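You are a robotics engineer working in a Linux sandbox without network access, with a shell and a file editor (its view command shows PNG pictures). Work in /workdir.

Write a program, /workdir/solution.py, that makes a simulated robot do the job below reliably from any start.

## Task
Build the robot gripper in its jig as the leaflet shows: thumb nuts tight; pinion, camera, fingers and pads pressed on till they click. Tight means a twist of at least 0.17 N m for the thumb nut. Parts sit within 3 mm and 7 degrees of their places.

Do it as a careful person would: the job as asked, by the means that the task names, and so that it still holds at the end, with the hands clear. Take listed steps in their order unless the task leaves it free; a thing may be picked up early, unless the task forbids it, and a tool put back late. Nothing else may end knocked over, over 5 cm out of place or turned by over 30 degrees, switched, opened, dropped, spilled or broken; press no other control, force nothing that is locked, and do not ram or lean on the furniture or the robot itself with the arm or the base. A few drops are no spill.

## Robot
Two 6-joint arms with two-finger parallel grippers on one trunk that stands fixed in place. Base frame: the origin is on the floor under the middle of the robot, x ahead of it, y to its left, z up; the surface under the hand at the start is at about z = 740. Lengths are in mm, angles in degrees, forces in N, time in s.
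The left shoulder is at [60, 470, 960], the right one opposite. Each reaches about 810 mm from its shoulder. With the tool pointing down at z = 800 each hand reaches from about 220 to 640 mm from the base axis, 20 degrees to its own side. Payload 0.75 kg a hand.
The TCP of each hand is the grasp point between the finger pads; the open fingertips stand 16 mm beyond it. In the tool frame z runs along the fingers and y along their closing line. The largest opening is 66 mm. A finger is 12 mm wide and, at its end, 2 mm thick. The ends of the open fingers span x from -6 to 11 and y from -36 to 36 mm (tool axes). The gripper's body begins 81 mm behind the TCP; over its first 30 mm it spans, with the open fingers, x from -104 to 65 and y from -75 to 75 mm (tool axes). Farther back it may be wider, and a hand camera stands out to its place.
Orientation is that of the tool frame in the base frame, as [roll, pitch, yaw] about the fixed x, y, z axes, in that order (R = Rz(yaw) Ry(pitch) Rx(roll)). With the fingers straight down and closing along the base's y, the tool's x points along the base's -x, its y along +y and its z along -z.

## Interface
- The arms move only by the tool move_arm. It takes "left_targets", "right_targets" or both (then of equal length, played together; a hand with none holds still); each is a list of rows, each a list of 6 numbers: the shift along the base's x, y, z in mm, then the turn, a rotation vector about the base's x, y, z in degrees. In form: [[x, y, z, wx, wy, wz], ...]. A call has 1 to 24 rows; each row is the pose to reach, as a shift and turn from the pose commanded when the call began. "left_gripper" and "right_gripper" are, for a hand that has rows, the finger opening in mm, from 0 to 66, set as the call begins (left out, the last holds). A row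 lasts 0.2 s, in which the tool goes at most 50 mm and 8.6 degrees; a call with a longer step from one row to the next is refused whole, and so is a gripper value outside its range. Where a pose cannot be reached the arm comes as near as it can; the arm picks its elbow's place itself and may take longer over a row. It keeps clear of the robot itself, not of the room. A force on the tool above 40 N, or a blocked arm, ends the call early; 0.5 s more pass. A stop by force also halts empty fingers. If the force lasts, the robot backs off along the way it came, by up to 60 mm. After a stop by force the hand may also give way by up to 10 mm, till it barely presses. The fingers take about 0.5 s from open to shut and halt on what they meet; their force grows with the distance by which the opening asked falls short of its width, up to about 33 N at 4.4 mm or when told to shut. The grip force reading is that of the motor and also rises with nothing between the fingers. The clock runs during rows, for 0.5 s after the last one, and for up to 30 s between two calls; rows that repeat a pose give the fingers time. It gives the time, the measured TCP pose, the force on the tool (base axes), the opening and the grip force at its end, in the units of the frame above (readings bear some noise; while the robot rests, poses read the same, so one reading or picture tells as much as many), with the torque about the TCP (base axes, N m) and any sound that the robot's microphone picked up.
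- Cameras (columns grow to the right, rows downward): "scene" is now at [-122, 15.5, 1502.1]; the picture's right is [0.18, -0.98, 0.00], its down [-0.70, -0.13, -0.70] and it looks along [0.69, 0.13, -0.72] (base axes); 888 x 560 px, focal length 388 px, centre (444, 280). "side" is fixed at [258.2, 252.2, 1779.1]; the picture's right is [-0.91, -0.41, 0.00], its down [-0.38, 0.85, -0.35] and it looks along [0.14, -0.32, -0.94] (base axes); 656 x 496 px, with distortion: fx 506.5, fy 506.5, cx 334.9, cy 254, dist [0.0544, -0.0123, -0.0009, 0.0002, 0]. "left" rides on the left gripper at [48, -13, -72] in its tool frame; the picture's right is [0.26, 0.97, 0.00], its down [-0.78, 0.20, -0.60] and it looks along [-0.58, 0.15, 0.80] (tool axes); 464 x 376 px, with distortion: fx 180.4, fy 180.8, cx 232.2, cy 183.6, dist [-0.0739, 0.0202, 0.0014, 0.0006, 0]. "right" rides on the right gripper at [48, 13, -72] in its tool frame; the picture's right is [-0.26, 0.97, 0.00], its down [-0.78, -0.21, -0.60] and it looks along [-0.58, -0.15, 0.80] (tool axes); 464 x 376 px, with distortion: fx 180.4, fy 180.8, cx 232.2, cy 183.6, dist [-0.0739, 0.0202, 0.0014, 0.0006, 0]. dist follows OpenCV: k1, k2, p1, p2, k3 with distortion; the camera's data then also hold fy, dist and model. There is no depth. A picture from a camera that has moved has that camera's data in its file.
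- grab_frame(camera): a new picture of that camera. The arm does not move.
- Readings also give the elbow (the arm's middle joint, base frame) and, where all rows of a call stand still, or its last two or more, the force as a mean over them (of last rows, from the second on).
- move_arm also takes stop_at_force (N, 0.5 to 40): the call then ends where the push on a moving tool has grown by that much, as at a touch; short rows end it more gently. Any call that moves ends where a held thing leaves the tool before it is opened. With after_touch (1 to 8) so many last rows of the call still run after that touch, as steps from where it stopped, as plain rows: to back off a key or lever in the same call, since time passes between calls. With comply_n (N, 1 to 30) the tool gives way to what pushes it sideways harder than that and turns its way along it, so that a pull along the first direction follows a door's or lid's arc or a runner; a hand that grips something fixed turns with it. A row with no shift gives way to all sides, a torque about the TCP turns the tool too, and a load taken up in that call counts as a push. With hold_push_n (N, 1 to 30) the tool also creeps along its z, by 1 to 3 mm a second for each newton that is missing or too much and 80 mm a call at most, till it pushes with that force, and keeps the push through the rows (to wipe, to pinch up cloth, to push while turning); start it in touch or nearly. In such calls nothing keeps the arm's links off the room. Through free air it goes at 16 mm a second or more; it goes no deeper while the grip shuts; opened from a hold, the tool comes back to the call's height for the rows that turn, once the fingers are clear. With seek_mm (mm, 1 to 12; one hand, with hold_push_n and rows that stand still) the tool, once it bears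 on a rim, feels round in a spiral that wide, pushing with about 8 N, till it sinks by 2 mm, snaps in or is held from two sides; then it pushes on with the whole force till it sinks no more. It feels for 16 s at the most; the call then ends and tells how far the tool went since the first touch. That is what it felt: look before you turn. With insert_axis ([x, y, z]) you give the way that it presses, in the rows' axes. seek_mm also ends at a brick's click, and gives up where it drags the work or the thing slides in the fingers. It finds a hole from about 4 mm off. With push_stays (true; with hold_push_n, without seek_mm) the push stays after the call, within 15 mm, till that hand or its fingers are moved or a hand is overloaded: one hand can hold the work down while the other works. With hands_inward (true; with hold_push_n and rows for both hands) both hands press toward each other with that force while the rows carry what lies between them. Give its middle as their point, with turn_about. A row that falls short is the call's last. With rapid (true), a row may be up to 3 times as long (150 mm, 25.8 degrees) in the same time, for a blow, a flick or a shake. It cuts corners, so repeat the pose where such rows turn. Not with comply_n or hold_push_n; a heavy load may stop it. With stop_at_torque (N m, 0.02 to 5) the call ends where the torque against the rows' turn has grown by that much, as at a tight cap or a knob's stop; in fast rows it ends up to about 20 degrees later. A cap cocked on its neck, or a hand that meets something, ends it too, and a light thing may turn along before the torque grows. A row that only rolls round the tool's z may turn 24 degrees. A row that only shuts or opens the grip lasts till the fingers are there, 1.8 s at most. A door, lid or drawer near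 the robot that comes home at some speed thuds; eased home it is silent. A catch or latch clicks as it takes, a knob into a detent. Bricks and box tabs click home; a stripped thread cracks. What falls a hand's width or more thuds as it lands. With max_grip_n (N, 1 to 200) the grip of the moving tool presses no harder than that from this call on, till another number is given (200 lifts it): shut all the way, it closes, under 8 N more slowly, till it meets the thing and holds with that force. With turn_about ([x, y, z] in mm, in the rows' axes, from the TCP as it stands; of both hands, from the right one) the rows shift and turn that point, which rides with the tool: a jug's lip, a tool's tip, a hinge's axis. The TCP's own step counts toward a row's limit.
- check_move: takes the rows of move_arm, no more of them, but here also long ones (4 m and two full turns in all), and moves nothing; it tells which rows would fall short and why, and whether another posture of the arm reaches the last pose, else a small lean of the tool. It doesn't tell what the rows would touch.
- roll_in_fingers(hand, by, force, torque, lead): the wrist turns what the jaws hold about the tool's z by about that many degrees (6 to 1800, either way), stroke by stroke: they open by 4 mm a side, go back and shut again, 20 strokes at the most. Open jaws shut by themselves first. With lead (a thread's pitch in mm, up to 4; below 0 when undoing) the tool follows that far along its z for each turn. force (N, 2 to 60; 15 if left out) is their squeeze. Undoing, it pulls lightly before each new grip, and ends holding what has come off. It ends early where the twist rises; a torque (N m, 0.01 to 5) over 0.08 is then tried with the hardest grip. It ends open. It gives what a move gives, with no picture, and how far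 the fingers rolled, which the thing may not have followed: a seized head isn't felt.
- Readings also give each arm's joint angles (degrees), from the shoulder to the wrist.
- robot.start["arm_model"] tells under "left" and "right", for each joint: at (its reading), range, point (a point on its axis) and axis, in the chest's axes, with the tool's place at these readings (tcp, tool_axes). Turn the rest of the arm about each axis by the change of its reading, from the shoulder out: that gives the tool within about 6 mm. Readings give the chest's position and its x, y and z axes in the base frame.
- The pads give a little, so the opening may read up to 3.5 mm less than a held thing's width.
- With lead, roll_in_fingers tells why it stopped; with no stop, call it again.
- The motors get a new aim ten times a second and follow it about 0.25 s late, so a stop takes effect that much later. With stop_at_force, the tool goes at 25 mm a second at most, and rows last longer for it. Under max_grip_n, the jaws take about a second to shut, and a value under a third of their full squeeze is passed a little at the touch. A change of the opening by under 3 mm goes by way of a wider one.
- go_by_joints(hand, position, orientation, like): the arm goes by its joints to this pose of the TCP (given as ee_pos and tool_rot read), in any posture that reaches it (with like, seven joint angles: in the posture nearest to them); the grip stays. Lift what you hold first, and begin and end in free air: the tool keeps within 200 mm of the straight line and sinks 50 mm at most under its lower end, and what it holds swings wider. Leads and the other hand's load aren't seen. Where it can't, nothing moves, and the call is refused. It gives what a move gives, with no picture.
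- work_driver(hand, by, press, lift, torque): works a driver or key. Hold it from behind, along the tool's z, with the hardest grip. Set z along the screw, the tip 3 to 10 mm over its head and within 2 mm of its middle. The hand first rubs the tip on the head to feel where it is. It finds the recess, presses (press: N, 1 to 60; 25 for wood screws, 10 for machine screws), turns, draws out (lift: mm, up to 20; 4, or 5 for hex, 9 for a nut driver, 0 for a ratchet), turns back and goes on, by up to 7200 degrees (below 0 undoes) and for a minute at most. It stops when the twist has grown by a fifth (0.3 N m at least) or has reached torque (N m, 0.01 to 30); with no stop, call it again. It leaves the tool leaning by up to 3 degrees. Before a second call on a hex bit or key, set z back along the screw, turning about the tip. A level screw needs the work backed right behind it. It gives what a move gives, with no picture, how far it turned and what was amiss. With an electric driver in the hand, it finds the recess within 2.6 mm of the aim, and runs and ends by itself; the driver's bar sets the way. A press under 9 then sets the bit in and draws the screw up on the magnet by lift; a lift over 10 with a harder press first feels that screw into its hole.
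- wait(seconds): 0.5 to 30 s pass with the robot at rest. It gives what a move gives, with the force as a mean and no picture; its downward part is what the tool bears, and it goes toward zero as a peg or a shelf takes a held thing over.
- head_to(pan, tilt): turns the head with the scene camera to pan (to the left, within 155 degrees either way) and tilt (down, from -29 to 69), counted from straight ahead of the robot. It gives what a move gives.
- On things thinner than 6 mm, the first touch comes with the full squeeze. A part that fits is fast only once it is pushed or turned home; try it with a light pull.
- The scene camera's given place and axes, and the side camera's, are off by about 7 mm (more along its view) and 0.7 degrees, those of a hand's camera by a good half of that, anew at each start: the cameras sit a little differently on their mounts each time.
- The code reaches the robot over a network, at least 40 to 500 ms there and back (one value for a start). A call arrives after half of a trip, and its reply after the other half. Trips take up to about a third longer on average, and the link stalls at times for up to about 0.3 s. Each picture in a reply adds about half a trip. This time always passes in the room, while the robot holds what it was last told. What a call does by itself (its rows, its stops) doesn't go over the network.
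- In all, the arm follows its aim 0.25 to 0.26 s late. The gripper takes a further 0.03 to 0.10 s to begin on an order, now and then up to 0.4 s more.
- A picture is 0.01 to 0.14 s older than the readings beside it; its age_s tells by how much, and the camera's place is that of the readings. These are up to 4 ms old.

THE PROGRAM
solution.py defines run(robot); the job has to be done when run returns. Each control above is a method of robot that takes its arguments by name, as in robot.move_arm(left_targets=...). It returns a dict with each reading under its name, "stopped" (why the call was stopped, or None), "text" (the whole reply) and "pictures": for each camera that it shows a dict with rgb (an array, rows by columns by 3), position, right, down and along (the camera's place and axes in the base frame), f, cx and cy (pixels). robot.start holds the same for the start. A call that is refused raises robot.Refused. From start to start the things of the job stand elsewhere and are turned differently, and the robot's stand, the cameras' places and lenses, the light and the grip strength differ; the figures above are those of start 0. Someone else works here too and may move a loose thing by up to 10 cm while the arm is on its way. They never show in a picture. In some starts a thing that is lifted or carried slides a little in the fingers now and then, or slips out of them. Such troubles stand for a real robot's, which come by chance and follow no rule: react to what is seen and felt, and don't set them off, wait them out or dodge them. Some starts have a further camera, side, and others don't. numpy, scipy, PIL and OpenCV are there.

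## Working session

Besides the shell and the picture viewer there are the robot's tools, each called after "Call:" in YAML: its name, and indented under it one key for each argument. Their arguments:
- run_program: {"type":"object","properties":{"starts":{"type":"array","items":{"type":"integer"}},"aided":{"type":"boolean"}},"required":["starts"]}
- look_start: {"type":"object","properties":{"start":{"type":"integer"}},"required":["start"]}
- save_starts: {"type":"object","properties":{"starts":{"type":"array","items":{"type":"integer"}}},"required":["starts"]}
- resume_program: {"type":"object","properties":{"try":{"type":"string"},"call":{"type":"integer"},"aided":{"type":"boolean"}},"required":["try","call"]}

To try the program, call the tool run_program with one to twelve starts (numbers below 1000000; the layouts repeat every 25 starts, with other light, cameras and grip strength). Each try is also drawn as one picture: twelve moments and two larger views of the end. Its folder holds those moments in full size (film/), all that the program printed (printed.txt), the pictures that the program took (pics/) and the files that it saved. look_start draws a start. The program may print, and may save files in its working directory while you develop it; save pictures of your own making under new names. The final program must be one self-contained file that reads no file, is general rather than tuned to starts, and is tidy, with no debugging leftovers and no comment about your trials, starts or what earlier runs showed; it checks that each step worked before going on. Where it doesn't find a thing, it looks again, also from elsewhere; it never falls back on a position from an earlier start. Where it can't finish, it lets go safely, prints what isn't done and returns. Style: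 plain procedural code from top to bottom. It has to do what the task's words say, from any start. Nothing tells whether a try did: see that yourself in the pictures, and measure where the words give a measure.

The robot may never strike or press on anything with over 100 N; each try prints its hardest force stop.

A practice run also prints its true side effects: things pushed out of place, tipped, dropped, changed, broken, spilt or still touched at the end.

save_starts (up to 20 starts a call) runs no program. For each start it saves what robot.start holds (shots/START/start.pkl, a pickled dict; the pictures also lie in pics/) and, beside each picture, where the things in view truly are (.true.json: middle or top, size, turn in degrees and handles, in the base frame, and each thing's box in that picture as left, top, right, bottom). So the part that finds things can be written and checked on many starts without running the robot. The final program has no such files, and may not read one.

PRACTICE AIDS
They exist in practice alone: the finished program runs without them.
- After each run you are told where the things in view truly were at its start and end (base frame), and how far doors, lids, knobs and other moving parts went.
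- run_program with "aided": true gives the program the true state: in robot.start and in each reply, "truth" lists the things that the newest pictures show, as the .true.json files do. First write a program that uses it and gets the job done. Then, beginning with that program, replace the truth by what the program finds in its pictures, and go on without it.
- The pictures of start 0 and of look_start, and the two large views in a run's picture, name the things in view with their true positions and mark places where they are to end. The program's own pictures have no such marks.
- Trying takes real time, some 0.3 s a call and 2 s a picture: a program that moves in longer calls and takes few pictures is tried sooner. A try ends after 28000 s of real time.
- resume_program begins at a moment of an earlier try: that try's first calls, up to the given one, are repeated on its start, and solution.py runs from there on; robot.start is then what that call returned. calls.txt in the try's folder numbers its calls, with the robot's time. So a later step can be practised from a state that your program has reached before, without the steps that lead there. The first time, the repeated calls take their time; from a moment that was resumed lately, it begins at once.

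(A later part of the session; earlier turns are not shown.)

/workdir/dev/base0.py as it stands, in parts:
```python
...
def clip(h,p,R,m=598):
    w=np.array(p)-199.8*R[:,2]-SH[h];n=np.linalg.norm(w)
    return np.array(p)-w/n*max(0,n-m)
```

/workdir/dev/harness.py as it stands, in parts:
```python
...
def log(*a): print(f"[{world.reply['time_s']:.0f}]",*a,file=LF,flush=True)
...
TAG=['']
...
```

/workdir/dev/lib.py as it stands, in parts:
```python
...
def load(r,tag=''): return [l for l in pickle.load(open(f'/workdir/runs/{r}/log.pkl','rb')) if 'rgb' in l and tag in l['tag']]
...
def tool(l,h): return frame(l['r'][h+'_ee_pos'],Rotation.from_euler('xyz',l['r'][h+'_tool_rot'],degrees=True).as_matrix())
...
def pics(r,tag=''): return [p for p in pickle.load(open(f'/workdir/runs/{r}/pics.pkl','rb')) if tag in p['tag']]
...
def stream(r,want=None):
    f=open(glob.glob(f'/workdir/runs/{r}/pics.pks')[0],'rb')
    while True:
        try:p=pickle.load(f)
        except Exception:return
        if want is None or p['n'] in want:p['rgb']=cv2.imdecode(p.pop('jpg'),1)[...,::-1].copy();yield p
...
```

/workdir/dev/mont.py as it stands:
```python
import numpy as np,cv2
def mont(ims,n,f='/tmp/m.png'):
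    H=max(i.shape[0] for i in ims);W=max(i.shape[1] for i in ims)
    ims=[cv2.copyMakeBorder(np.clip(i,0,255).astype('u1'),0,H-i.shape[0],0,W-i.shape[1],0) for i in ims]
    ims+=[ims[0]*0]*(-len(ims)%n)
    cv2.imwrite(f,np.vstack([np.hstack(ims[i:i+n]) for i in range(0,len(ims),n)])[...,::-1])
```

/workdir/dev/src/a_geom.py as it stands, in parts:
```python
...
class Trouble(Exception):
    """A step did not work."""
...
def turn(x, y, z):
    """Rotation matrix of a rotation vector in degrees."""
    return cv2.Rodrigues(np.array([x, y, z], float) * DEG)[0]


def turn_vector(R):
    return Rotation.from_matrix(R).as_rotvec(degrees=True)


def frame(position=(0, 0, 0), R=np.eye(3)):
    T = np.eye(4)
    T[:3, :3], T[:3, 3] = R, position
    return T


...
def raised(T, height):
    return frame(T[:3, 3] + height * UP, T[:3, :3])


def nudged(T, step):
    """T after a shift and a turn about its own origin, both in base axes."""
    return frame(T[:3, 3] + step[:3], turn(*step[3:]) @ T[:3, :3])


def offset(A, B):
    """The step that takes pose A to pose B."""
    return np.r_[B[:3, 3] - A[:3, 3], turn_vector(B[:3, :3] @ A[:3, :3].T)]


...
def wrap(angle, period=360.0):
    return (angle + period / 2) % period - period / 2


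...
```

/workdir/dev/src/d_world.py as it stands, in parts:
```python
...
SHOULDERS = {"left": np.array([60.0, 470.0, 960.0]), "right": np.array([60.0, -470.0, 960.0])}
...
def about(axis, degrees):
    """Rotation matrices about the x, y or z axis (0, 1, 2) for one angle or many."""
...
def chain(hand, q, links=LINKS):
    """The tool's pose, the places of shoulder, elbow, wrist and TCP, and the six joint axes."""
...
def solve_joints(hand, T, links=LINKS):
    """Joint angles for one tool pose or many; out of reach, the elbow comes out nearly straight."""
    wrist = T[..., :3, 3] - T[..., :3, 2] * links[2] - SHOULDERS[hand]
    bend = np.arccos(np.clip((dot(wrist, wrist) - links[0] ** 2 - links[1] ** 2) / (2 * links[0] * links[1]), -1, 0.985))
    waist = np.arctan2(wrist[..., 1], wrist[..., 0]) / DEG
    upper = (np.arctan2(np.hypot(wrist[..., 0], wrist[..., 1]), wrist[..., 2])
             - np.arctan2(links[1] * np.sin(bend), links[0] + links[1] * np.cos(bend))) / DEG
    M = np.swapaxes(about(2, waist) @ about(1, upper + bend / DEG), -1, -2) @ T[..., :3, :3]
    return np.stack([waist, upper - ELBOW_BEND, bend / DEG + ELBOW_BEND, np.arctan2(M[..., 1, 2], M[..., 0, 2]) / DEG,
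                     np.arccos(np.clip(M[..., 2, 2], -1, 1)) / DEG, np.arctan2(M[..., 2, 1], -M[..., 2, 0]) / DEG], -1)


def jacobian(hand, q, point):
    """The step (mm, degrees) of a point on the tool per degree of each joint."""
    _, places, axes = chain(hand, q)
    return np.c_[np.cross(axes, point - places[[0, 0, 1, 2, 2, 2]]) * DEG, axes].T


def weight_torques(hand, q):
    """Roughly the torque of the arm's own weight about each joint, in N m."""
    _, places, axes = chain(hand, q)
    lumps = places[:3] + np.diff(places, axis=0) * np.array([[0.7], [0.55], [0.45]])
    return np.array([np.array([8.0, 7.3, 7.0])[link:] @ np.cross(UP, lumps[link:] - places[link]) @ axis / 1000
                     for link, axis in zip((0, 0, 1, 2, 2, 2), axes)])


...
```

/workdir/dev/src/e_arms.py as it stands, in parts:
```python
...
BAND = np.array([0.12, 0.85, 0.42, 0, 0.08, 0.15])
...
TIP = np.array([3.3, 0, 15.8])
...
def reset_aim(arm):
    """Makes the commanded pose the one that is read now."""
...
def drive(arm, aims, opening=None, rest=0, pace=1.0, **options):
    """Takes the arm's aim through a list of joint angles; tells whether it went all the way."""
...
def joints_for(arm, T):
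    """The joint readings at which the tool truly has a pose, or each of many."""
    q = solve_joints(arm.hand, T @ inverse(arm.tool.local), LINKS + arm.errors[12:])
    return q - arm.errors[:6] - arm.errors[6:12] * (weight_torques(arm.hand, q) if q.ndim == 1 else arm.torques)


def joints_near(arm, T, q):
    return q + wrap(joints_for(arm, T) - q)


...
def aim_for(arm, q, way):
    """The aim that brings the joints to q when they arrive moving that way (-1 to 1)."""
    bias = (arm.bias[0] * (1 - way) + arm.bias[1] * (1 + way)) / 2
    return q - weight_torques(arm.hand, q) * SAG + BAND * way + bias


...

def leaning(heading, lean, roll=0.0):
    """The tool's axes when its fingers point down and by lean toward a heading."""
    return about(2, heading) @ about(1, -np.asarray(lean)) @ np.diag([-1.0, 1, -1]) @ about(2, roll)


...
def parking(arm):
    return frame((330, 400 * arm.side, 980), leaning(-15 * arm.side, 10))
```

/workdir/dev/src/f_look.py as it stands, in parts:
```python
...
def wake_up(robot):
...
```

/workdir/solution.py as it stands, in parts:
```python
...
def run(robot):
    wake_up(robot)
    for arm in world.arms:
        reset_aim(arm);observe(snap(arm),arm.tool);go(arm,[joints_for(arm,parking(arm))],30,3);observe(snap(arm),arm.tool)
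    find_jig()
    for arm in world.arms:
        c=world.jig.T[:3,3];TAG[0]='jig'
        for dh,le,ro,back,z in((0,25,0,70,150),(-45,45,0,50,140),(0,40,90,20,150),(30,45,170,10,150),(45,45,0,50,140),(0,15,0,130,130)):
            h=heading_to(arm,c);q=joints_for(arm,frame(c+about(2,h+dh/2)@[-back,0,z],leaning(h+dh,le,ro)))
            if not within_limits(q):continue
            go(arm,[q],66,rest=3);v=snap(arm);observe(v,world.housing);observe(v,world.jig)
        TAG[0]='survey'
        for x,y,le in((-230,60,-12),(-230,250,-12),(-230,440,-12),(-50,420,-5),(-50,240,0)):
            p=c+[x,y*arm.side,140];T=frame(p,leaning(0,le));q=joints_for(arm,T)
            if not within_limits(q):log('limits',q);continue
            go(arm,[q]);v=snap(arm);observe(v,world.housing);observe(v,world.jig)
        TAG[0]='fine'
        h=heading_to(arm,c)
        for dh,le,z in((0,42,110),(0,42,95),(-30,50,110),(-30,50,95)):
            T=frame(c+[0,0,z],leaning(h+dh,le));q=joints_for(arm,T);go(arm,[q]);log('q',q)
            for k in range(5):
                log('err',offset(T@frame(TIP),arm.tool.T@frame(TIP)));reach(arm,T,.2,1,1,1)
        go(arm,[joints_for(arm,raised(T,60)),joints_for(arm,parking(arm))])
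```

```bash
cd /workdir && python3 - <<'E'
import sys;sys.path.insert(0,'/workdir/dev')
from lib import *
M=[m for m in pickle.load(open('runs/015_start2/moves.pkl','rb')) if m['tag']=='fine' and m['h']=='right']
for m in M[:20]:print(round(m['t']),'daim',m['aim']-m['a0'],'dq',m['q']-m['q0'],'q-aim',m['q']-m['aim'])
E
grep -n "go_by\|Refus" runs/015_start2/calls.txt | cut -c1-200
```

```text
112 daim [ 18.61  12.77  -5.88   1.4  -49.19 -22.1 ] dq [ 18.68  13.08  -5.25   0.18 -49.91 -20.24] q-aim [ 0.42  0.53  1.1  -1.3  -0.08  1.82]
114 daim [ 0.08 -0.82 -0.47 -1.8   0.38  2.06] dq [-0.14 -0.01 -0.62 -0.63 -0.    0.76] q-aim [ 0.2   1.34  0.95 -0.13 -0.46  0.51]
115 daim [-0.14 -0.01  0.37  2.04  0.13 -2.36] dq [-0.23  0.   -0.02  1.84  0.12 -2.35] q-aim [ 0.11  1.35  0.55 -0.32 -0.47  0.52]
117 daim [ 0.01  0.   -0.03 -1.12  0.15  1.29] dq [-0.11 -0.02  0.   -0.97  0.51  1.12] q-aim [-0.01  1.33  0.58 -0.17 -0.11  0.35]
118 daim [ 0.25 -0.02  0.    0.51 -0.33 -0.65] dq [ 0.23 -0.01  0.04 -0.09 -0.04 -0.1 ] q-aim [-0.02  1.34  0.62 -0.77  0.19  0.9 ]
120 daim [-0.11 -0.01  0.04  1.55 -0.13 -1.53] dq [-0.01 -0.01  0.15  1.88 -0.69 -2.01] q-aim [ 0.07  1.34  0.73 -0.45 -0.38  0.43]
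121 daim [ 0.23  2.39  0.68 -1.98 -1.67  2.15] dq [ 0.21  1.35  0.43 -2.47 -1.21  2.94] q-aim [ 0.05  0.3   0.48 -0.93  0.08  1.22]
122 daim [-0.05  0.12 -0.23 -0.1  -0.53  0.05] dq [-0.07  0.18  0.    1.88 -0.25 -2.13] q-aim [ 0.04  0.36  0.7   1.05  0.36 -0.96]
124 daim [-0.07 -0.88  0.    0.28 -0.15 -0.27] dq [-0.   -0.   -0.12 -1.91 -0.35  2.  ] q-aim [ 0.1   1.23  0.58 -1.14  0.16  1.31]
125 daim [-0.   -0.   -0.12  0.7   0.55 -0.69] dq [ 0.02 -0.03 -0.11  0.8   0.63 -0.7 ] q-aim [ 0.12  1.2   0.59 -1.03  0.23  1.3 ]
127 daim [ 0.02  0.92 -0.11 -0.31 -0.19  0.28] dq [-0.01  0.23 -0.13 -0.11 -0.04  0.18] q-aim [ 0.09  0.52  0.58 -0.83  0.38  1.2 ]
128 daim [-0.01 -1.78 -0.13  0.34  0.44 -0.43] dq [-0.01 -0.08 -0.06  1.7   0.01 -2.29] q-aim [ 0.1   2.22  0.65  0.52 -0.05 -0.65]
131 daim [  8.66   3.37  -2.53 -63.26  15.56  85.8 ] dq [  8.44   1.75  -2.77 -63.2   15.43  86.02] q-aim [-0.13  0.6   0.41  0.58 -0.18 -0.43]
132 daim [ 0.06 -0.82 -0.    1.78  0.38 -1.76] dq [ 0.02 -0.04  0.05  1.    0.02 -0.91] q-aim [-0.17  1.39  0.46 -0.19 -0.54  0.43]
134 daim [-0.15 -0.04  0.05  0.27 -0.1  -0.16] dq [-0.01  0.01 -0.02  0.5   0.25 -0.41] q-aim [-0.03  1.43  0.39  0.03 -0.18  0.18]
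135 daim [-0.01  0.01 -0.02 -0.12 -0.35  0.14] dq [ 0.   -0.02 -0.01  0.41  0.05 -0.28] q-aim [-0.02  1.4   0.4   0.57  0.21 -0.25]
136 daim [ 0.   -0.02 -0.01 -0.17 -0.03  0.21] dq [ 0.01 -0.07  0.03 -0.61 -0.09  0.5 ] q-aim [-0.01  1.35  0.44  0.13  0.15  0.04]
138 daim [ 0.27  2.41  0.86 -4.57 -0.97  5.07] dq [ 0.32  1.34  0.26 -3.51 -0.5   3.98] q-aim [ 0.04  0.27 -0.16  1.19  0.61 -1.04]
139 daim [-0.03  0.47 -0.37 -0.3   1.    0.34] dq [-0.    0.68  0.13 -1.39  0.26  1.19] q-aim [ 0.06  0.49  0.35  0.1  -0.13 -0.19]
141 daim [-0.   -1.91  0.13  0.04 -0.59  0.3 ] dq [ 0.04  0.   -0.06  0.2  -0.29  0.43] q-aim [ 0.1   2.4   0.16  0.26  0.17 -0.06]
1:1 0.9 s go_by_joints
5:5 5.5 s go_by_joints
```

```bash
cd /workdir && cat > /tmp/q.py <<'E'
import sys;sys.path.insert(0,'/workdir/dev')
from lib import *
for r in ('015_start2','014_start1','014_start7','014_start12'):
  for h in('left','right'):
    M=[m for m in pickle.load(open(f'runs/{r}/moves.pkl','rb')) if m['h']==h and m['aim'][2]>40 and (m['tag']=='fine' or r[2]=='4') and (list(m['args'][0])+[0,0])[1]>=2]
    if len(M)<5:continue
    D=[];E=[]
    for m in M:
        T=chain(h,m['aim'])[0];Ji=np.linalg.inv(jacobian(h,m['aim'],T[:3,3]))
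        d=(m['q']-weight_torques(h,m['q'])*SAG-m['aim']+BAND*np.sign(m['q']-m['q0']))[3:]
        w=np.linalg.solve(Ji[3:,3:],d);D.append(T[:3,:3].T@w)
        e0=Rotation.from_matrix(T[:3,:3]);e1=Rotation.from_matrix(turn(*w)@T[:3,:3])
        B=chain(h,m['a0'])[0][:3,:3];r0=turn_vector(T[:3,:3]@B.T)
        E.append(np.r_[e0.as_euler('xyz',True),wrap(e1.as_euler('xyz',True)-e0.as_euler('xyz',True))])
    D=np.array(D);E=np.array(E);print(r,h,len(D),'mean',D.mean(0),'sd',D.std(0),'sd diff/1.41',np.diff(D,axis=0).std(0)/1.41,[[round(np.corrcoef(-wrap(E[:,k],p),E[:,3+k])[0,1],1).item() for k in range(3)] for p in(.5,1)])
E
python3 /tmp/q.py; ls runs | tr '\n' ' '; ls runs/012_* runs/013_* | head -30
```

```text
015_start2 right 24 mean [ 0.08 -0.08  0.01] sd [0.15 0.16 0.27] sd diff/1.41 [0.14 0.14 0.27] [[0.3, -0.0, -0.2], [0.1, 0.1, 0.2]]
014_start1 left 42 mean [-0.02  0.01  0.04] sd [0.14 0.16 0.2 ] sd diff/1.41 [0.14 0.14 0.2 ] [[0.0, 0.0, -0.0], [0.2, 0.2, 0.1]]
014_start1 right 59 mean [-0.02 -0.02 -0.02] sd [0.16 0.13 0.2 ] sd diff/1.41 [0.18 0.14 0.22] [[-0.2, -0.3, 0.1], [0.0, 0.1, 0.1]]
014_start7 left 50 mean [ 0.   -0.03  0.01] sd [0.15 0.17 0.23] sd diff/1.41 [0.15 0.17 0.22] [[0.1, -0.0, -0.1], [0.1, 0.1, 0.1]]
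014_start7 right 61 mean [ 0.01  0.02 -0.  ] sd [0.18 0.15 0.23] sd diff/1.41 [0.18 0.16 0.23] [[-0.0, -0.2, -0.1], [0.0, 0.1, -0.0]]
014_start12 left 50 mean [ 0.69  1.01 -0.37] sd [2.21 1.76 1.29] sd diff/1.41 [1.67 1.41 1.22] [[0.2, 0.0, 0.0], [-0.0, -0.0, 0.1]]
014_start12 right 58 mean [-0.    0.01 -0.03] sd [0.16 0.12 0.23] sd diff/1.41 [0.16 0.12 0.23] [[0.1, -0.1, -0.2], [-0.1, 0.2, 0.3]]
003_start0 004_start0 005_start0 005_start1 005_start2 005_start4 006_start0 006_start1 006_start15 006_start2 006_start21 006_start3 006_start5 006_start7 007_start0 007_start2 008_start0 008_start1 008_start21 008_start3 008_start5 008_start7 009_start7 010_start0 010_start1 010_start21 010_start3 010_start5 011_start3 012_start3 013_start3 014_start1 014_start12 014_start7 015_start2 runs/012_start3:
calls.txt
film
film.png
log.txt
moves.pkl
pics
pics.pkl
printed.txt
solution.py

runs/013_start3:
calls.txt
film
film.png
log.txt
moves.pkl
pics
pics.pkl
printed.txt
solution.py
```

```bash
cd /workdir && python3 - <<'E'
s=open('dev/src/e_arms.py').read()
a=s.index('def go(');b=s.index('def leaning')
s=s[:a]+'''def learn_bands(arm, before):
    """Notes where the big joints came to rest, or stayed, against their aims."""
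    for joint in range(3):
        low, high = (arm.aim[joint] - aim_for(arm, arm.q, way)[joint] for way in (-1, 1))
        moved = arm.q[joint] - before[joint]
        if high > 0 or (moved > 0.05 and low > 0):
            arm.bias[:, joint] += np.clip(high, -0.6, 0.6) * np.array([0.5, 1])
        elif low < 0 or moved < -0.05:
            arm.bias[:, joint] += np.clip(low, -0.6, 0.6) * np.array([1, 0.5])
        width = np.clip(np.diff(arm.bias[:, joint])[0], -0.8 * BAND[joint], BAND[joint])
        arm.bias[:, joint] = arm.bias[:, joint].mean() + width * np.array([-0.5, 0.5])


def go(arm, stations, opening=None, rest=2, pace=1.0):
    """Takes the joints through a list of angles in free air."""
    arm.bias *= 0.5
    aims, last, way = [], arm.q, None
    for q in stations:
        before, way = way, np.clip((q - last) / 0.04, -1, 1)
        if before is None or abs(way - before) @ BAND > 0.5:
            aims.append(aim_for(arm, last, 0.8 * way))
        aims.append(aim_for(arm, q, way))
        origin, last = last, q

    # A turn of under half a degree is ignored unless it comes by way of a larger one.
    if np.linalg.norm(offset(chain(arm.hand, aims[-2])[0], chain(arm.hand, aims[-1])[0])[3:]) < 0.6:
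        aims.insert(-1, aims[-1] - [0, 0, 0, 0, 0, np.copysign(1.1, way[5])])
    if not drive(arm, aims, opening, rest, pace):
        raise Trouble(f"the {arm.hand} arm was stopped on its way")
    if rest >= 2:
        learn_bands(arm, origin)


def ease(arm, step, point, tolerance, free=True):
    """Shifts a point on the tool by a few millimetres. The commanded pose does not turn, as every turn adds scatter."""
    J = jacobian(arm.hand, arm.q, point)
    carry = J[:3, :3] / tolerance[:, None]
    swing = -J[:3, 3:] @ np.linalg.solve(J[3:, 3:], J[3:, :3]) / tolerance[:, None]
    low, high = ((aim_for(arm, arm.q, way) - arm.aim)[:3] for way in (-1, 1))
    wanted, choices = step / tolerance, []
    for way in map(np.array, itertools.product((-1, 0, 1), repeat=3)):
        slack, A = np.where(way > 0, high, low) * abs(way), swing + carry * abs(way)
        change = np.linalg.solve(A.T @ A + 0.05 * np.eye(3), A.T @ (wanted + carry @ slack))
        moved = change - np.clip(change, low, high)
        miss = swing @ change + carry @ moved - wanted
        risk = np.linalg.norm(carry, axis=0) * (change - moved) * np.where(moved, 0.03, 0.015)
        choices.append((miss @ miss + risk @ risk + 0.05 * change @ change, change))
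    change = min(choices, key=lambda choice: choice[0])[1]
    (T, places, _), before = chain(arm.hand, arm.aim), arm.q
    T[:3, 3] += chain(arm.hand, arm.aim + np.r_[change, 0, 0, 0])[1][2] - places[2]
    if not drive(arm, [arm.aim + wrap(solve_joints(arm.hand, T) - arm.aim)], rest=3):
        raise Trouble(f"the {arm.hand} arm was stopped in a small step")
    if free:
        learn_bands(arm, before)


def reach(arm, T, across=1.0, height=1.5, tilt=2.0, tries=5):
    """Brings the fingertips to a pose close by, going by the joint readings."""
    tolerance = np.array([across, across, height, tilt, tilt, tilt])
    for _ in range(tries):
        now = arm.tool.T @ frame(TIP)
        step = offset(now, T @ frame(TIP))
        if (abs(step) < tolerance).all():
            break
        if np.linalg.norm(step[:3]) > 7 or abs(step[3:]).max() > tilt:
            go(arm, [joints_near(arm, T, arm.q)], pace=0.4)
        else:
            ease(arm, step[:3], now[:3, 3], tolerance[:3])


'''+s[b:]
open('dev/src/e_arms.py','w').write(s)
s=open('dev/src/d_world.py').read()
s=s.replace("-1, 0.985))","-1, 0.995))")
open('dev/src/d_world.py','w').write(s)
s=open('solution.py').read()
a=s.index("        for dh,le,z in((0,42")
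s=s[:a]+'''        c=SHOULDERS[arm.hand]*[1,1,0]+about(2,h)@[680,0,740]
        for dh,le in((0,30),(0,40),(-35,50),(35,45)):
            T=frame(c+[0,0,110],leaning(h+dh,le));q=joints_for(arm,T)
            go(arm,[joints_for(arm,raised(T,40))],rest=0);go(arm,[joints_for(arm,raised(T,12))],pace=.4);E=[]
            for z in (12,8,5,3,1.5,0):
                now=arm.tool.T@frame(TIP);G=raised(T,z)@frame(TIP)
                if z<12:ease(arm,offset(now,G)[:3],now[:3,3],np.array([.2,.2,1.]))
                E.append(about(2,-h)@offset(G,arm.tool.T@frame(TIP))[:3])
            log(arm.hand[0],q[[1,2,4]].round(),*np.round(E,1))
        go(arm,[joints_for(arm,raised(T,60)),joints_for(arm,parking(arm))])
'''
open('solution.py','w').write(s)
E
```

```text
(no output)
```

Call:
run_program:
  starts: [0,5,9,13,18]
  aided: true

```text
start 0: the program ran to its end; ended at 184 s after 113 calls; force stops 0; side effects: none; picture: runs/016_start0/film.png
truly, at the start (base frame, mm): servo motor middle [377.0, 68.0, 767.0], turned -83.0 degrees; motor controller middle [520.0, 135.0, 760.0], turned -89.0 degrees; battery pack middle [360.0, 146.0, 760.0], turned -128.0 degrees; guide deck middle [544.0, 254.0, 751.0], turned -102.0 degrees; slotted cover middle [648.0, 208.0, 748.0], turned -83.0 degrees; orange rack bar middle [442.0, -244.0, 757.0], turned -125.0 degrees; steel roller middle [619.0, -246.0, 745.0], turned -91.0 degrees; cover spacer middle [559.0, -368.0, 746.0], turned -110.0 degrees; blue rack bar middle [362.0, -370.0, 757.0], turned -91.0 degrees; steel roller middle [448.0, -162.0, 745.0], turned -55.0 degrees; cover spacer middle [532.0, -406.0, 746.0], turned -93.0 degrees; brass pinion middle [473.0, 346.0, 745.0], turned -97.0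 degrees; thumb nut middle [687.0, -183.0, 751.0], turned -85.0 degrees; thumb nut middle [556.0, -302.0, 751.0], turned -81.0 degrees; palm camera middle [685.0, -251.0, 749.0], turned -121.0 degrees; orange finger middle [577.0, -246.0, 770.0], turned -80.0 degrees
truly, at the end (base frame, mm): servo motor middle [377.0, 68.0, 767.0], turned -83.0 degrees; motor controller middle [520.0, 135.0, 760.0], turned -89.0 degrees; battery pack middle [360.0, 146.0, 760.0], turned -128.0 degrees; guide deck middle [544.0, 254.0, 751.0], turned -102.0 degrees; slotted cover middle [648.0, 208.0, 748.0], turned -83.0 degrees; orange rack bar middle [442.0, -244.0, 757.0], turned -125.0 degrees; steel roller middle [619.0, -246.0, 745.0], turned -91.0 degrees; cover spacer middle [559.0, -368.0, 746.0], turned -110.0 degrees; blue rack bar middle [362.0, -370.0, 757.0], turned -91.0 degrees; steel roller middle [448.0, -162.0, 745.0], turned -55.0 degrees; cover spacer middle [532.0, -406.0, 746.0], turned -93.0 degrees; brass pinion middle [473.0, 346.0, 745.0], turned -97.0 degrees; thumb nut middle [687.0, -183.0, 751.0], turned -85.0 degrees; thumb nut middle [556.0, -302.0, 751.0], turned -81.0 degrees; palm camera middle [685.0, -251.0, 749.0], turned -121.0 degrees; orange finger middle [577.0, -246.0, 770.0], turned -80.0 degrees

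start 5: the program ran to its end; ended at 200 s after 113 calls; force stops 0; side effects: none; picture: runs/016_start5/film.png
truly, at the start (base frame, mm): servo motor middle [403.0, 216.0, 767.0], turned -92.0 degrees; motor controller middle [346.0, 225.0, 760.0], turned -86.0 degrees; battery pack middle [357.0, 379.0, 760.0], turned -54.0 degrees; guide deck middle [532.0, 265.0, 751.0], turned -79.0 degrees; slotted cover middle [658.0, 312.0, 748.0], turned -92.0 degrees; orange rack bar middle [399.0, -111.0, 757.0], turned -91.0 degrees; steel roller middle [480.0, -156.0, 745.0], turned -87.0 degrees; cover spacer middle [470.0, -187.0, 746.0], turned -103.0 degrees; blue rack bar middle [335.0, -148.0, 757.0], turned -100.0 degrees; steel roller middle [528.0, -157.0, 745.0], turned -98.0 degrees; cover spacer middle [544.0, -311.0, 746.0], turned -95.0 degrees; brass pinion middle [563.0, 426.0, 745.0], turned -59.0 degrees; thumb nut middle [467.0, -62.0, 751.0], turned -93.0 degrees; thumb nut middle [609.0, -121.0, 751.0], turned -93.0 degrees; palm camera middle [658.0, -142.0, 749.0], turned -113.0 degrees; orange finger middle [571.0, -200.0, 770.0], turned -95.0 degrees
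truly, at the end (base frame, mm): servo motor middle [403.0, 216.0, 767.0], turned -92.0 degrees; motor controller middle [346.0, 225.0, 760.0], turned -86.0 degrees; battery pack middle [357.0, 379.0, 760.0], turned -54.0 degrees; guide deck middle [532.0, 265.0, 751.0], turned -79.0 degrees; slotted cover middle [658.0, 312.0, 748.0], turned -92.0 degrees; orange rack bar middle [399.0, -111.0, 757.0], turned -91.0 degrees; steel roller middle [480.0, -156.0, 745.0], turned -87.0 degrees; cover spacer middle [470.0, -187.0, 746.0], turned -103.0 degrees; blue rack bar middle [335.0, -148.0, 757.0], turned -100.0 degrees; steel roller middle [528.0, -157.0, 745.0], turned -98.0 degrees; cover spacer middle [544.0, -311.0, 746.0], turned -95.0 degrees; brass pinion middle [563.0, 426.0, 745.0], turned -59.0 degrees; thumb nut middle [467.0, -62.0, 751.0], turned -93.0 degrees; thumb nut middle [609.0, -121.0, 751.0], turned -93.0 degrees; palm camera middle [658.0, -142.0, 749.0], turned -113.0 degrees; orange finger middle [571.0, -200.0, 770.0], turned -95.0 degrees

start 9: the program ran to its end; ended at 190 s after 110 calls; force stops 0; side effects: none; picture: runs/016_start9/film.png
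truly, at the start (base frame, mm): servo motor middle [397.0, 20.0, 767.0], turned -56.0 degrees; motor controller middle [311.0, 168.0, 760.0], turned -127.0 degrees; battery pack middle [401.0, 260.0, 760.0], turned -127.0 degrees; guide deck middle [550.0, 204.0, 751.0], turned -89.0 degrees; slotted cover middle [645.0, 237.0, 748.0], turned -97.0 degrees; orange rack bar middle [341.0, -203.0, 757.0], turned -96.0 degrees; steel roller middle [449.0, -251.0, 745.0], turned -65.0 degrees; cover spacer middle [575.0, -383.0, 746.0], turned -102.0 degrees; blue rack bar middle [464.0, -324.0, 757.0], turned -89.0 degrees; steel roller middle [511.0, -302.0, 745.0], turned -106.0 degrees; cover spacer middle [512.0, -339.0, 746.0], turned -103.0 degrees; brass pinion middle [439.0, 216.0, 745.0], turned -97.0 degrees; thumb nut middle [662.0, -187.0, 751.0], turned -62.0 degrees; thumb nut middle [616.0, -283.0, 751.0], turned -122.0 degrees; palm camera middle [611.0, -211.0, 749.0], turned -71.0 degrees; orange finger middle [565.0, -345.0, 770.0], turned -78.0 degrees
truly, at the end (base frame, mm): servo motor middle [397.0, 20.0, 767.0], turned -56.0 degrees; motor controller middle [311.0, 168.0, 760.0], turned -127.0 degrees; battery pack middle [401.0, 260.0, 760.0], turned -127.0 degrees; guide deck middle [550.0, 204.0, 751.0], turned -89.0 degrees; slotted cover middle [645.0, 237.0, 748.0], turned -97.0 degrees; orange rack bar middle [341.0, -203.0, 757.0], turned -96.0 degrees; steel roller middle [449.0, -251.0, 745.0], turned -65.0 degrees; cover spacer middle [575.0, -383.0, 746.0], turned -102.0 degrees; blue rack bar middle [464.0, -324.0, 757.0], turned -89.0 degrees; steel roller middle [511.0, -302.0, 745.0], turned -106.0 degrees; cover spacer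 middle [512.0, -339.0, 746.0], turned -103.0 degrees; brass pinion middle [439.0, 216.0, 745.0], turned -97.0 degrees; thumb nut middle [662.0, -187.0, 751.0], turned -62.0 degrees; thumb nut middle [616.0, -283.0, 751.0], turned -122.0 degrees; palm camera middle [611.0, -211.0, 749.0], turned -71.0 degrees; orange finger middle [565.0, -345.0, 770.0], turned -78.0 degrees

start 13: the program ran to its end; ended at 200 s after 113 calls; force stops 0; side effects: none; picture: runs/016_start13/film.png
truly, at the start (base frame, mm): servo motor middle [428.0, 115.0, 767.0], turned -81.0 degrees; motor controller middle [415.0, 275.0, 760.0], turned -60.0 degrees; battery pack middle [339.0, 363.0, 760.0], turned -74.0 degrees; guide deck middle [573.0, 291.0, 751.0], turned -121.0 degrees; slotted cover middle [701.0, 315.0, 748.0], turned -93.0 degrees; orange rack bar middle [423.0, -163.0, 757.0], turned -106.0 degrees; steel roller middle [431.0, -94.0, 745.0], turned -55.0 degrees; cover spacer middle [627.0, -281.0, 746.0], turned -117.0 degrees; blue rack bar middle [390.0, -289.0, 757.0], turned -104.0 degrees; steel roller middle [469.0, -69.0, 745.0], turned -84.0 degrees; cover spacer middle [453.0, -299.0, 746.0], turned -112.0 degrees; brass pinion middle [442.0, 468.0, 745.0], turned -61.0 degrees; thumb nut middle [582.0, -120.0, 751.0], turned -92.0 degrees; thumb nut middle [573.0, -185.0, 751.0], turned -75.0 degrees; palm camera middle [660.0, -119.0, 749.0], turned -96.0 degrees; orange finger middle [568.0, -274.0, 770.0], turned -84.0 degrees
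truly, at the end (base frame, mm): servo motor middle [428.0, 115.0, 767.0], turned -81.0 degrees; motor controller middle [415.0, 275.0, 760.0], turned -60.0 degrees; battery pack middle [339.0, 363.0, 760.0], turned -74.0 degrees; guide deck middle [573.0, 291.0, 751.0], turned -121.0 degrees; slotted cover middle [701.0, 315.0, 748.0], turned -93.0 degrees; orange rack bar middle [423.0, -163.0, 757.0], turned -106.0 degrees; steel roller middle [431.0, -94.0, 745.0], turned -55.0 degrees; cover spacer middle [627.0, -281.0, 746.0], turned -117.0 degrees; blue rack bar middle [390.0, -289.0, 757.0], turned -104.0 degrees; steel roller middle [469.0, -69.0, 745.0], turned -84.0 degrees; cover spacer middle [453.0, -299.0, 746.0], turned -112.0 degrees; brass pinion middle [442.0, 468.0, 745.0], turned -61.0 degrees; thumb nut middle [582.0, -120.0, 751.0], turned -92.0 degrees; thumb nut middle [573.0, -185.0, 751.0], turned -75.0 degrees; palm camera middle [660.0, -119.0, 749.0], turned -96.0 degrees; orange finger middle [568.0, -274.0, 770.0], turned -84.0 degrees

start 18: the program ran to its end; ended at 213 s after 113 calls; force stops 0; side effects: none; picture: runs/016_start18/film.png
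truly, at the start (base frame, mm): servo motor middle [368.0, 113.0, 767.0], turned -110.0 degrees; motor controller middle [446.0, 231.0, 760.0], turned -76.0 degrees; battery pack middle [374.0, 296.0, 760.0], turned -90.0 degrees; guide deck middle [533.0, 305.0, 751.0], turned -88.0 degrees; slotted cover middle [641.0, 289.0, 748.0], turned -75.0 degrees; orange rack bar middle [317.0, -96.0, 757.0], turned -94.0 degrees; steel roller middle [395.0, -12.0, 745.0], turned -92.0 degrees; cover spacer middle [497.0, -129.0, 746.0], turned -82.0 degrees; blue rack bar middle [425.0, -288.0, 757.0], turned -84.0 degrees; steel roller middle [444.0, -214.0, 745.0], turned -113.0 degrees; cover spacer middle [486.0, -244.0, 746.0], turned -102.0 degrees; brass pinion middle [334.0, 360.0, 745.0], turned -53.0 degrees; thumb nut middle [594.0, -150.0, 751.0], turned -56.0 degrees; thumb nut middle [565.0, -224.0, 751.0], turned -85.0 degrees; palm camera middle [652.0, -165.0, 749.0], turned -95.0 degrees; orange finger middle [601.0, -268.0, 770.0], turned -61.0 degrees
truly, at the end (base frame, mm): servo motor middle [368.0, 113.0, 767.0], turned -110.0 degrees; motor controller middle [446.0, 231.0, 760.0], turned -76.0 degrees; battery pack middle [374.0, 296.0, 760.0], turned -90.0 degrees; guide deck middle [533.0, 305.0, 751.0], turned -88.0 degrees; slotted cover middle [641.0, 289.0, 748.0], turned -75.0 degrees; orange rack bar middle [317.0, -96.0, 757.0], turned -94.0 degrees; steel roller middle [395.0, -12.0, 745.0], turned -92.0 degrees; cover spacer middle [497.0, -129.0, 746.0], turned -82.0 degrees; blue rack bar middle [425.0, -288.0, 757.0], turned -84.0 degrees; steel roller middle [444.0, -214.0, 745.0], turned -113.0 degrees; cover spacer middle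 [486.0, -244.0, 746.0], turned -102.0 degrees; brass pinion middle [334.0, 360.0, 745.0], turned -53.0 degrees; thumb nut middle [594.0, -150.0, 751.0], turned -56.0 degrees; thumb nut middle [565.0, -224.0, 751.0], turned -85.0 degrees; palm camera middle [652.0, -165.0, 749.0], turned -95.0 degrees; orange finger middle [601.0, -268.0, 770.0], turned -61.0 degrees
```

```bash
cd /workdir && for s in 0 5 9; do grep -v obs runs/016_start$s/log.txt | cut -c1-170 | sed 's/  */ /g'; done
```

```text
[58] l [57. 43. 49.] [ 0.9 -1.2 0.9] [ 0.3 -0. 0.5] [1.3 0. 3.2] [1.8 0.1 3.3] [-1. 0.2 -3. ] [ 0.5 -0.1 4.9]
[69] l [50. 60. 28.] [ 0.1 -0.3 -0.8] [-0.5 -0.1 -0.8] [ 1.7 -0.2 2.2] [-0.2 -0.1 -0.1] [0.7 0.1 1.8] [-1. 0.3 -1.6]
[80] l [55. 56. 41.] [-0.1 -0.6 1.7] [2.2 0.3 2.6] [-0.8 0.3 0.3] [-1.4 0. -3. ] [1.4 0.7 6. ] [-2.3 -1.6 -3.4]
[92] l [56. 51. 44.] [ 0.2 -0.6 0.4] [ 0.6 -0.4 2.3] [-0.3 0.1 -0.9] [1.1 0.5 0.8] [-0.5 1.1 -0.3] [-0.5 0.4 -1.2]
[145] r [57. 42. 53.] [-0.6 0.4 -1.2] [ 1.9 -0.4 4. ] [-0.4 -0.3 2.1] [-1.4 -0.3 -2.9] [-0.1 -0. -1.3] [-0. 0. -0.7]
[156] r [51. 59. 33.] [-1.5 -0.5 -2.5] [1.4 1. 2.7] [0.6 0.8 1.8] [-0.5 -0.5 -0.2] [-0.5 -0.8 -2.6] [2. 0.5 2.2]
[167] r [55. 55. 45.] [-0.1 -0.3 0.4] [-0.5 -0.2 -0.5] [-0. 0.4 0.1] [-0. 0.2 -0.1] [-0.5 0.1 -1.2] [0.1 0.1 0.2]
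[179] r [56. 50. 48.] [ 0.1 -0.1 2.4] [ 0.1 -0.1 -0. ] [-0. -0. -0.3] [-1. 0.5 -1.4] [0.4 0.8 1.1] [-0.2 0.6 1.3]
[184] cpu 4
[64] l [57. 41. 49.] [-1.6 1.2 -2.5] [-1.1 0.4 -3. ] [-0.2 0.5 -0.3] [-1.1 0.1 -2.4] [1.6 0. 2.9] [-0.8 0.1 -0.6]
[75] l [50. 59. 28.] [-0. -0. 0.1] [0. 0. 1.9] [0.3 0. 1.1] [ 0.2 -0. -1.9] [-0.2 0. -0.8] [2.2 0. 3.3]
[87] l [55. 55. 40.] [-1.8 1.1 0.1] [-2.8 -0.9 -4.1] [ 0.2 -0.5 -0.6] [-3.4 -1.3 -4.2] [1.9 0.9 2.6] [-1. -0.1 -1.1]
[101] l [56. 50. 43.] [ 0.7 -1.3 0.4] [ 0.3 0.1 -0.8] [-0.2 0.2 -0.6] [0. 0.3 0.9] [1.8 0.1 2.6] [-2.3 0.6 -2.8]
[158] r [58. 41. 54.] [ 1. 0.1 -0.9] [-0.8 -0.2 -1.9] [-0.1 -0.1 0. ] [ 0.4 -0. 1.7] [-0.1 0.1 1.5] [-0.3 0.1 -0.2]
[170] r [51. 58. 34.] [-0.3 1.5 -0.2] [-0.5 -0.4 -1. ] [ 0.9 -0.4 0.7] [ 0.7 -0.5 2.5] [-1.9 -0.6 -1.8] [-0.3 -0.8 -2.2]
[182] r [56. 54. 46.] [0.2 0.5 0.5] [-0.6 -0.4 0.1] [ 0.8 -0.7 -0.3] [0.5 0.5 1.5] [0.1 0.2 1.8] [0.1 0.2 0.2]
[196] r [57. 49. 50.] [-0.7 -1. -2.3] [ 0.9 -0.3 3.9] [ 0. -0.5 3.1] [-1.4 0.6 -3.1] [ 0.2 1.5 -2.8] [0.5 0.2 0.2]
[200] cpu 4
[58] l [57. 42. 51.] [ 0.4 -0.1 0.3] [-0.6 -0.1 -1.2] [0.4 0.3 0.5] [0.5 0.6 0.2] [0.4 0.7 1.3] [-0.1 0.3 0.7]
[69] l [51. 59. 30.] [-0.5 -0. -0. ] [1.2 0.3 1.7] [-1.5 -0.2 -2.2] [-0.1 -0.5 -1.6] [ 0.3 -0.6 -0.2] [0.4 0.3 0.8]
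[80] l [55. 55. 42.] [ 0.6 1.2 -0.2] [-0.3 -1.1 -0.3] [1.1 0.2 2.8] [-0.7 0.3 0.2] [-0.1 0.8 0.5] [ 0.3 -0.2 2. ]
[94] l [56. 50. 46.] [ 0.6 -0.8 1.6] [-1.6 0.1 -1.7] [ 0.2 0. -1.9] [0.6 0.2 1.4] [-1.2 1.3 -1.2] [-0.4 0.1 0.2]
[150] r [57. 42. 50.] [-0.4 -0.3 1.3] [-0.3 -0.8 -1.4] [-0.5 -0.4 -0.5] [2.7 0.9 2.8] [1. 0.7 2.6] [-1.5 0.2 -4.8]
[161] r [50. 59. 29.] [-2.4 0.2 -3. ] [0.7 0.1 0.9] [0.2 0.1 0.8] [-0.4 0.1 0.9] [0.8 0. 2.1] [-0.1 0.2 0.6]
[173] r [55. 55. 41.] [-0.4 0.3 2.3] [-0.9 -0.1 -2.7] [ 0.7 0. -0. ] [ 0.6 -0.5 1.5] [-1. -0.9 -1.5] [ 0.5 -0.3 0.6]
[186] r [56. 50. 45.] [0.5 0.5 0.9] [-0. 1. -0.8] [-0.4 0.7 0. ] [ 0.2 -0.2 -1. ] [-0. 0. -0.5] [-0.3 0.1 0.1]
[190] cpu 4
```

```bash
cd /workdir && python3 - <<'E'
import sys;sys.path.insert(0,'/workdir/dev')
from lib import *
M=[m for m in pickle.load(open('runs/016_start0/moves.pkl','rb')) if m['tag']=='fine' and m['h']=='left']
i=[0,1,2,4]
for m in M[1:21]:print(round(m['t']),offset(chain('left',m['a0'])[0],chain('left',m['aim'])[0])[:4].round(1),'daim',(m['aim']-m['a0'])[i],'dq',(m['q']-m['q0'])[i],'q-aim',(m['q']-m['aim'])[i])
E
```

```text
51 [  1.    3.1 -33.    0.5] daim [ 0.16  1.04  4.11 -4.6 ] dq [ 0.18  0.73  3.69 -5.02] q-aim [-0.19  0.94 -0.86  0.82]
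52 [ 1.5  0.2 -1.7 -0. ] daim [ 0.12  0.4  -0.45  0.05] dq [ 0.1   0.35  0.05 -0.08] q-aim [-0.21  0.89 -0.36  0.68]
54 [ 0.4 -0.4 -2.   0. ] daim [ 0.    0.31 -0.21 -0.09] dq [ 0.02  0.02  0.12 -0.45] q-aim [-0.2   0.61 -0.03  0.33]
55 [-0.6  0.6 -3.  -0. ] daim [-0.   -0.18  0.94 -0.76] dq [ 0.    0.16  0.09 -0.38] q-aim [-0.2   0.95 -0.87  0.71]
57 [-0.3  0.5 -1.6 -0. ] daim [ 0.02 -0.12  0.55 -0.43] dq [ 0.01  0.02  1.28 -0.75] q-aim [-0.2   1.09 -0.14  0.38]
58 [ 0.3 -5.   5.8  0. ] daim [-0.32  1.15 -3.36  2.19] dq [-0.02  0.24 -1.71  1.5 ] q-aim [ 0.1   0.17  1.51 -0.31]
59 [-1.9  3.2 50.5 -8.5] daim [ -0.05 -12.14  18.32 -17.87] dq [ -0.04  -9.76  16.23 -16.8 ] q-aim [ 0.12  2.56 -0.58  0.75]
61 [  0.3   2.  -48.3   1.4] daim [ 0.09  3.72  1.69 -3.72] dq [ 0.03  1.67  2.4  -4.28] q-aim [0.06 0.51 0.13 0.19]
63 [ 1.8  1.9 -3.2 -0. ] daim [ 0.27  0.24  0.2  -0.42] dq [ 0.08  0.27  0.2  -0.28] q-aim [-0.14  0.54  0.14  0.33]
64 [ 3.3 -3.2  4.6 -0. ] daim [ 0.01  0.76 -2.38  1.62] dq [ 0.01  0.79 -1.78  1.47] q-aim [-0.14  0.57  0.74  0.18]
66 [-2.2  2.6  0.8 -0. ] daim [ 0.02 -0.89  1.54 -0.65] dq [-0.    0.06  0.59 -0.34] q-aim [-0.16  1.52 -0.21  0.49]
67 [-0.2  0.3 -5.   0. ] daim [ 0.01  0.3   0.43 -0.72] dq [ 0.02 -0.04  0.17 -0.54] q-aim [-0.16  1.19 -0.46  0.67]
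69 [-2.9 -1.7 -3.6 -0. ] daim [-0.34  0.12  0.5  -0.63] dq [-0.01  0.05  0.87 -0.83] q-aim [ 0.17  1.12 -0.09  0.47]
71 [ 7.   1.8 45.6 -8.9] daim [ 9.16  1.38 -6.09 14.78] dq [ 8.93  0.57 -4.79 14.04] q-aim [-0.06  0.31  1.22 -0.27]
73 [ -3.1  -0.2 -35.6   0.7] daim [-0.26  2.42  1.94 -2.38] dq [-0.05  2.73  0.53 -1.55] q-aim [ 0.15  0.63 -0.2   0.55]
74 [ 5.9  0.1  1.  -0. ] daim [ 0.38  1.1  -2.38  1.05] dq [ 0.05  1.1  -1.73  0.71] q-aim [-0.18  0.62  0.45  0.21]
76 [-2.8  2.3  0.7  0. ] daim [ 0.01 -1.01  1.84 -0.49] dq [ 0.1  -0.    0.92 -0.08] q-aim [-0.08  1.63 -0.47  0.63]
77 [-2.7 -2.2 -9.  -0. ] daim [-0.34  0.58  0.69 -1.  ] dq [-0.05  0.08  1.05 -1.1 ] q-aim [ 0.2   1.14 -0.11  0.54]
78 [ 3.  -2.7  6.3 -0. ] daim [-0.03  0.5  -2.26  1.02] dq [-0.04 -0.11 -1.3   0.62] q-aim [0.19 0.53 0.85 0.14]
80 [ -3.9   2.2 -10.4  -0. ] daim [-0.06 -0.24  2.56 -1.41] dq [-0.1   0.11  2.04 -1.22] q-aim [0.16 0.88 0.33 0.33]
```

```bash
cd /workdir && cp solution.py dev/survey_exp.py && cat > solution.py <<'E'
import sys
sys.path.insert(0,'/workdir/dev')
from harness import *
@guarded
def run(robot):
    wake_up(robot)
    for arm in world.arms:
        reset_aim(arm);go(arm,[joints_for(arm,parking(arm))],30,3)
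    h=43;c=SHOULDERS[arm.hand]*[1,1,0]+about(2,h)@[680,0,880]
    go(arm,[joints_for(arm,frame(c,leaning(h,33)))])
    def step(tag,*ds,rest=3):
        TAG[0]=tag;T=chain(arm.hand,arm.aim)[0]
        drive(arm,[solve_joints(arm.hand,nudged(T,np.r_[about(2,h)@np.array(d,float),0,0,0])) for d in ds],rest=rest)
    for k in range(3):step('zero',(0,0,0))
    for k in range(14):step('r+',(.3,0,0))
    for k in range(14):step('r-',(-.3,0,0))
    for k in range(12):step('z-',(0,0,-.3))
    for k in range(8):step('z--',(0,0,-2))
    for k in range(8):step('t',(0,3,0),(0,0,0))
    for k in range(10):step('tr',(0,3,0),(-.5,0,0))
E
```

```text
(no output)
```

Call:
run_program:
  starts: [3]
  aided: true

```text
start 3: the program ran to its end; ended at 127 s after 74 calls; force stops 0; side effects: none; picture: runs/017_start3/film.png
truly, at the start (base frame, mm): servo motor middle [456.0, 165.0, 767.0], turned -108.0 degrees; motor controller middle [414.0, 297.0, 760.0], turned -72.0 degrees; battery pack middle [364.0, 380.0, 760.0], turned -89.0 degrees; guide deck middle [529.0, 329.0, 751.0], turned -79.0 degrees; slotted cover middle [637.0, 340.0, 748.0], turned -101.0 degrees; orange rack bar middle [393.0, -81.0, 757.0], turned -79.0 degrees; steel roller middle [466.0, -57.0, 745.0], turned -83.0 degrees; cover spacer middle [403.0, -252.0, 746.0], turned -50.0 degrees; blue rack bar middle [464.0, -223.0, 757.0], turned -86.0 degrees; steel roller middle [504.0, -155.0, 745.0], turned -77.0 degrees; cover spacer middle [516.0, -344.0, 746.0], turned -58.0 degrees; brass pinion middle [541.0, 471.0, 745.0], turned -97.0 degrees; thumb nut middle [604.0, -151.0, 751.0], turned -69.0 degrees; thumb nut middle [556.0, -211.0, 751.0], turned -91.0 degrees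; palm camera middle [668.0, -85.0, 749.0], turned -94.0 degrees; orange finger middle [608.0, -279.0, 770.0], turned -87.0 degrees
truly, at the end (base frame, mm): servo motor middle [456.0, 165.0, 767.0], turned -108.0 degrees; motor controller middle [414.0, 297.0, 760.0], turned -72.0 degrees; battery pack middle [364.0, 380.0, 760.0], turned -89.0 degrees; guide deck middle [529.0, 329.0, 751.0], turned -79.0 degrees; slotted cover middle [637.0, 340.0, 748.0], turned -101.0 degrees; orange rack bar middle [393.0, -81.0, 757.0], turned -79.0 degrees; steel roller middle [466.0, -57.0, 745.0], turned -83.0 degrees; cover spacer middle [403.0, -252.0, 746.0], turned -50.0 degrees; blue rack bar middle [464.0, -223.0, 757.0], turned -86.0 degrees; steel roller middle [504.0, -155.0, 745.0], turned -77.0 degrees; cover spacer middle [516.0, -344.0, 746.0], turned -58.0 degrees; brass pinion middle [541.0, 471.0, 745.0], turned -97.0 degrees; thumb nut middle [604.0, -151.0, 751.0], turned -69.0 degrees; thumb nut middle [556.0, -211.0, 751.0], turned -91.0 degrees; palm camera middle [668.0, -85.0, 749.0], turned -94.0 degrees; orange finger middle [608.0, -279.0, 770.0], turned -87.0 degrees
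```

```bash
cd /workdir && cat > /tmp/q.py <<'E'
import sys;sys.path.insert(0,'/workdir/dev')
from lib import *
M=pickle.load(open(f'runs/{sys.argv[1]}/moves.pkl','rb'))
for tag,g in itertools.groupby(M,lambda m:m['tag']):
    if not tag:continue
    g=list(g);print(tag)
    for j in (1,2,4):print('  e',j+1,*(np.array([m['q'][j]-m['aim'][j] for m in g])*100).round().astype(int))
E
python3 /tmp/q.py 017_start3
```

```text
zero
  e 2 47 50 52
  e 3 117 111 109
  e 5 -24 -22 -23
r+
  e 2 44 36 29 19 54 44 37 28 29 22 22 13 40 31
  e 3 124 136 150 160 85 103 115 134 132 143 145 161 105 122
  e 5 -25 -32 -38 -44 -5 -19 -27 -37 -32 -37 -37 -49 -6 -19
r-
  e 2 45 60 74 86 98 109 119 130 141 156 164 173 178 185
  e 3 96 73 52 31 11 58 39 18 -2 41 26 13 17 4
  e 5 -6 4 11 23 32 -7 4 15 25 -2 8 17 19 27
z-
  e 2 179 173 169 166 164 160 157 155 152 148 145 141
  e 3 36 39 37 40 39 35 32 31 29 26 26 27
  e 5 12 15 22 13 16 22 27 23 26 32 32 32
z--
  e 2 134 121 114 100 94 84 77 65
  e 3 6 5 30 19 25 14 27 19
  e 5 31 29 21 38 18 36 18 32
t
  e 2 68 71 72 73 78 79 78 81
  e 3 31 33 38 41 41 42 52 58
  e 5 14 14 14 14 5 4 2 -8
tr
  e 2 97 115 130 148 159 173 186 197 210 218
  e 3 30 12 9 -3 -1 -1 -7 -9 3 -1
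  e 5 7 16 17 29 26 28 34 36 29 34
```

```bash
cd /workdir && tail -n +4 runs/013_start3/solution.py | cut -c1-220; python3 - <<'E'
import sys;sys.path.insert(0,'/workdir/dev')
from lib import *
M=pickle.load(open(f'runs/013_start3/moves.pkl','rb'))
for tag,g in itertools.groupby(M,lambda m:m['tag']):
    if not tag:continue
    g=list(g);print(tag,g[0]['aim'].round())
    for j in (3,4,5):print('  e',j+1,*(np.array([m['q'][j]-m['aim'][j] for m in g])*100).round().astype(int))
E
```

```text
@guarded
def run(robot):
    wake_up(robot);L,arm=world.arms
    drive(L,[joints_for(L,frame((330,400,1000),leaning(-15,10)))])
    T=frame((510,-60,880),leaning(20,40));q=joints_for(arm,T);log(q)
    drive(arm,[joints_for(arm,raised(T,30)),q],rest=3)
    def test(name,rows,n=10,**k):
        X=[];t=world.reply['time_s']
        for i in range(n):
            r=rows(i)
            if isinstance(r,np.ndarray):take_reply(robot.go_by_joints(hand='right',position=r[:3,3].tolist(),orientation=Rotation.from_matrix(r[:3,:3]).as_euler('xyz',degrees=True).tolist()))
            else:take_reply(robot.move_arm(right_targets=[list(map(float,x)) for x in r],**k))
            X.append(np.r_[offset(T,read_pose('right')),arm.q-q])
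        X=np.array(X);sd=np.sqrt((X[::2].var(0,ddof=1)+X[1::2].var(0,ddof=1))/2)
        (name,'dt',round((world.reply['time_s']-t)/n,1),'sd',sd,'step',X[::2].mean(0)-X[1::2].mean(0));MOVES.append({'tag':name,'X':X})
    s=lambda i:1-2*(i%2);z=T[:3,2]
    test('rollramp',lambda i:[[0,0,0,*(z*.1)]]*2,24)
    test('rollramp-',lambda i:[[0,0,0,*(z*-.1)]]*2,24)
    o=offset(T,chain('right',q+[0,0,0,0,.1,0])[0]);test('q5ramp',lambda i:[o*(1 if i<16 else -1)]*2,32)
    test('zramp',lambda i:[[0,0,.8*(1 if i<12 else -1),0,0,0]]*2,24)
    test('z3+roll.05',lambda i:[[0,0,3*s(i),*(z*.05*s(i))]]*2,12)
    test('outback',lambda i:[[0,0,0,*(z*2)],[0]*6,[0]*6],12)
    test('roll,then zz',lambda i:[[0,0,0,*(z*2*s(i//2))]]*2 if i%2==0 else [[0,0,5,0,0,0],[0]*6,[0]*6],16)
    test('rapid',lambda i:[[0,0,0,*(z*2*s(i))]]*2,12,rapid=True)
    test('comply',lambda i:[[0,0,0,*(z*2*s(i))]]*2,12,comply_n=30)
    test('about',lambda i:[[0,0,0,*(z*2*s(i))]]*2,12,turn_about=(-199.74*z).tolist())
    test('fine rows',lambda i:[[0,0,0,*(z*2*s(i)*k/20)] for k in range(1,21)],10)
    for m in MOVES:
        if 'X' in m:
            log(m['tag'])
            for j in(3,4,5):log('  ',*np.rint(m['X'][:,6+j]*100).astype(int))Traceback (most recent call last):
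  File "<stdin>", line 6, in <module>
KeyError: 'aim'
```

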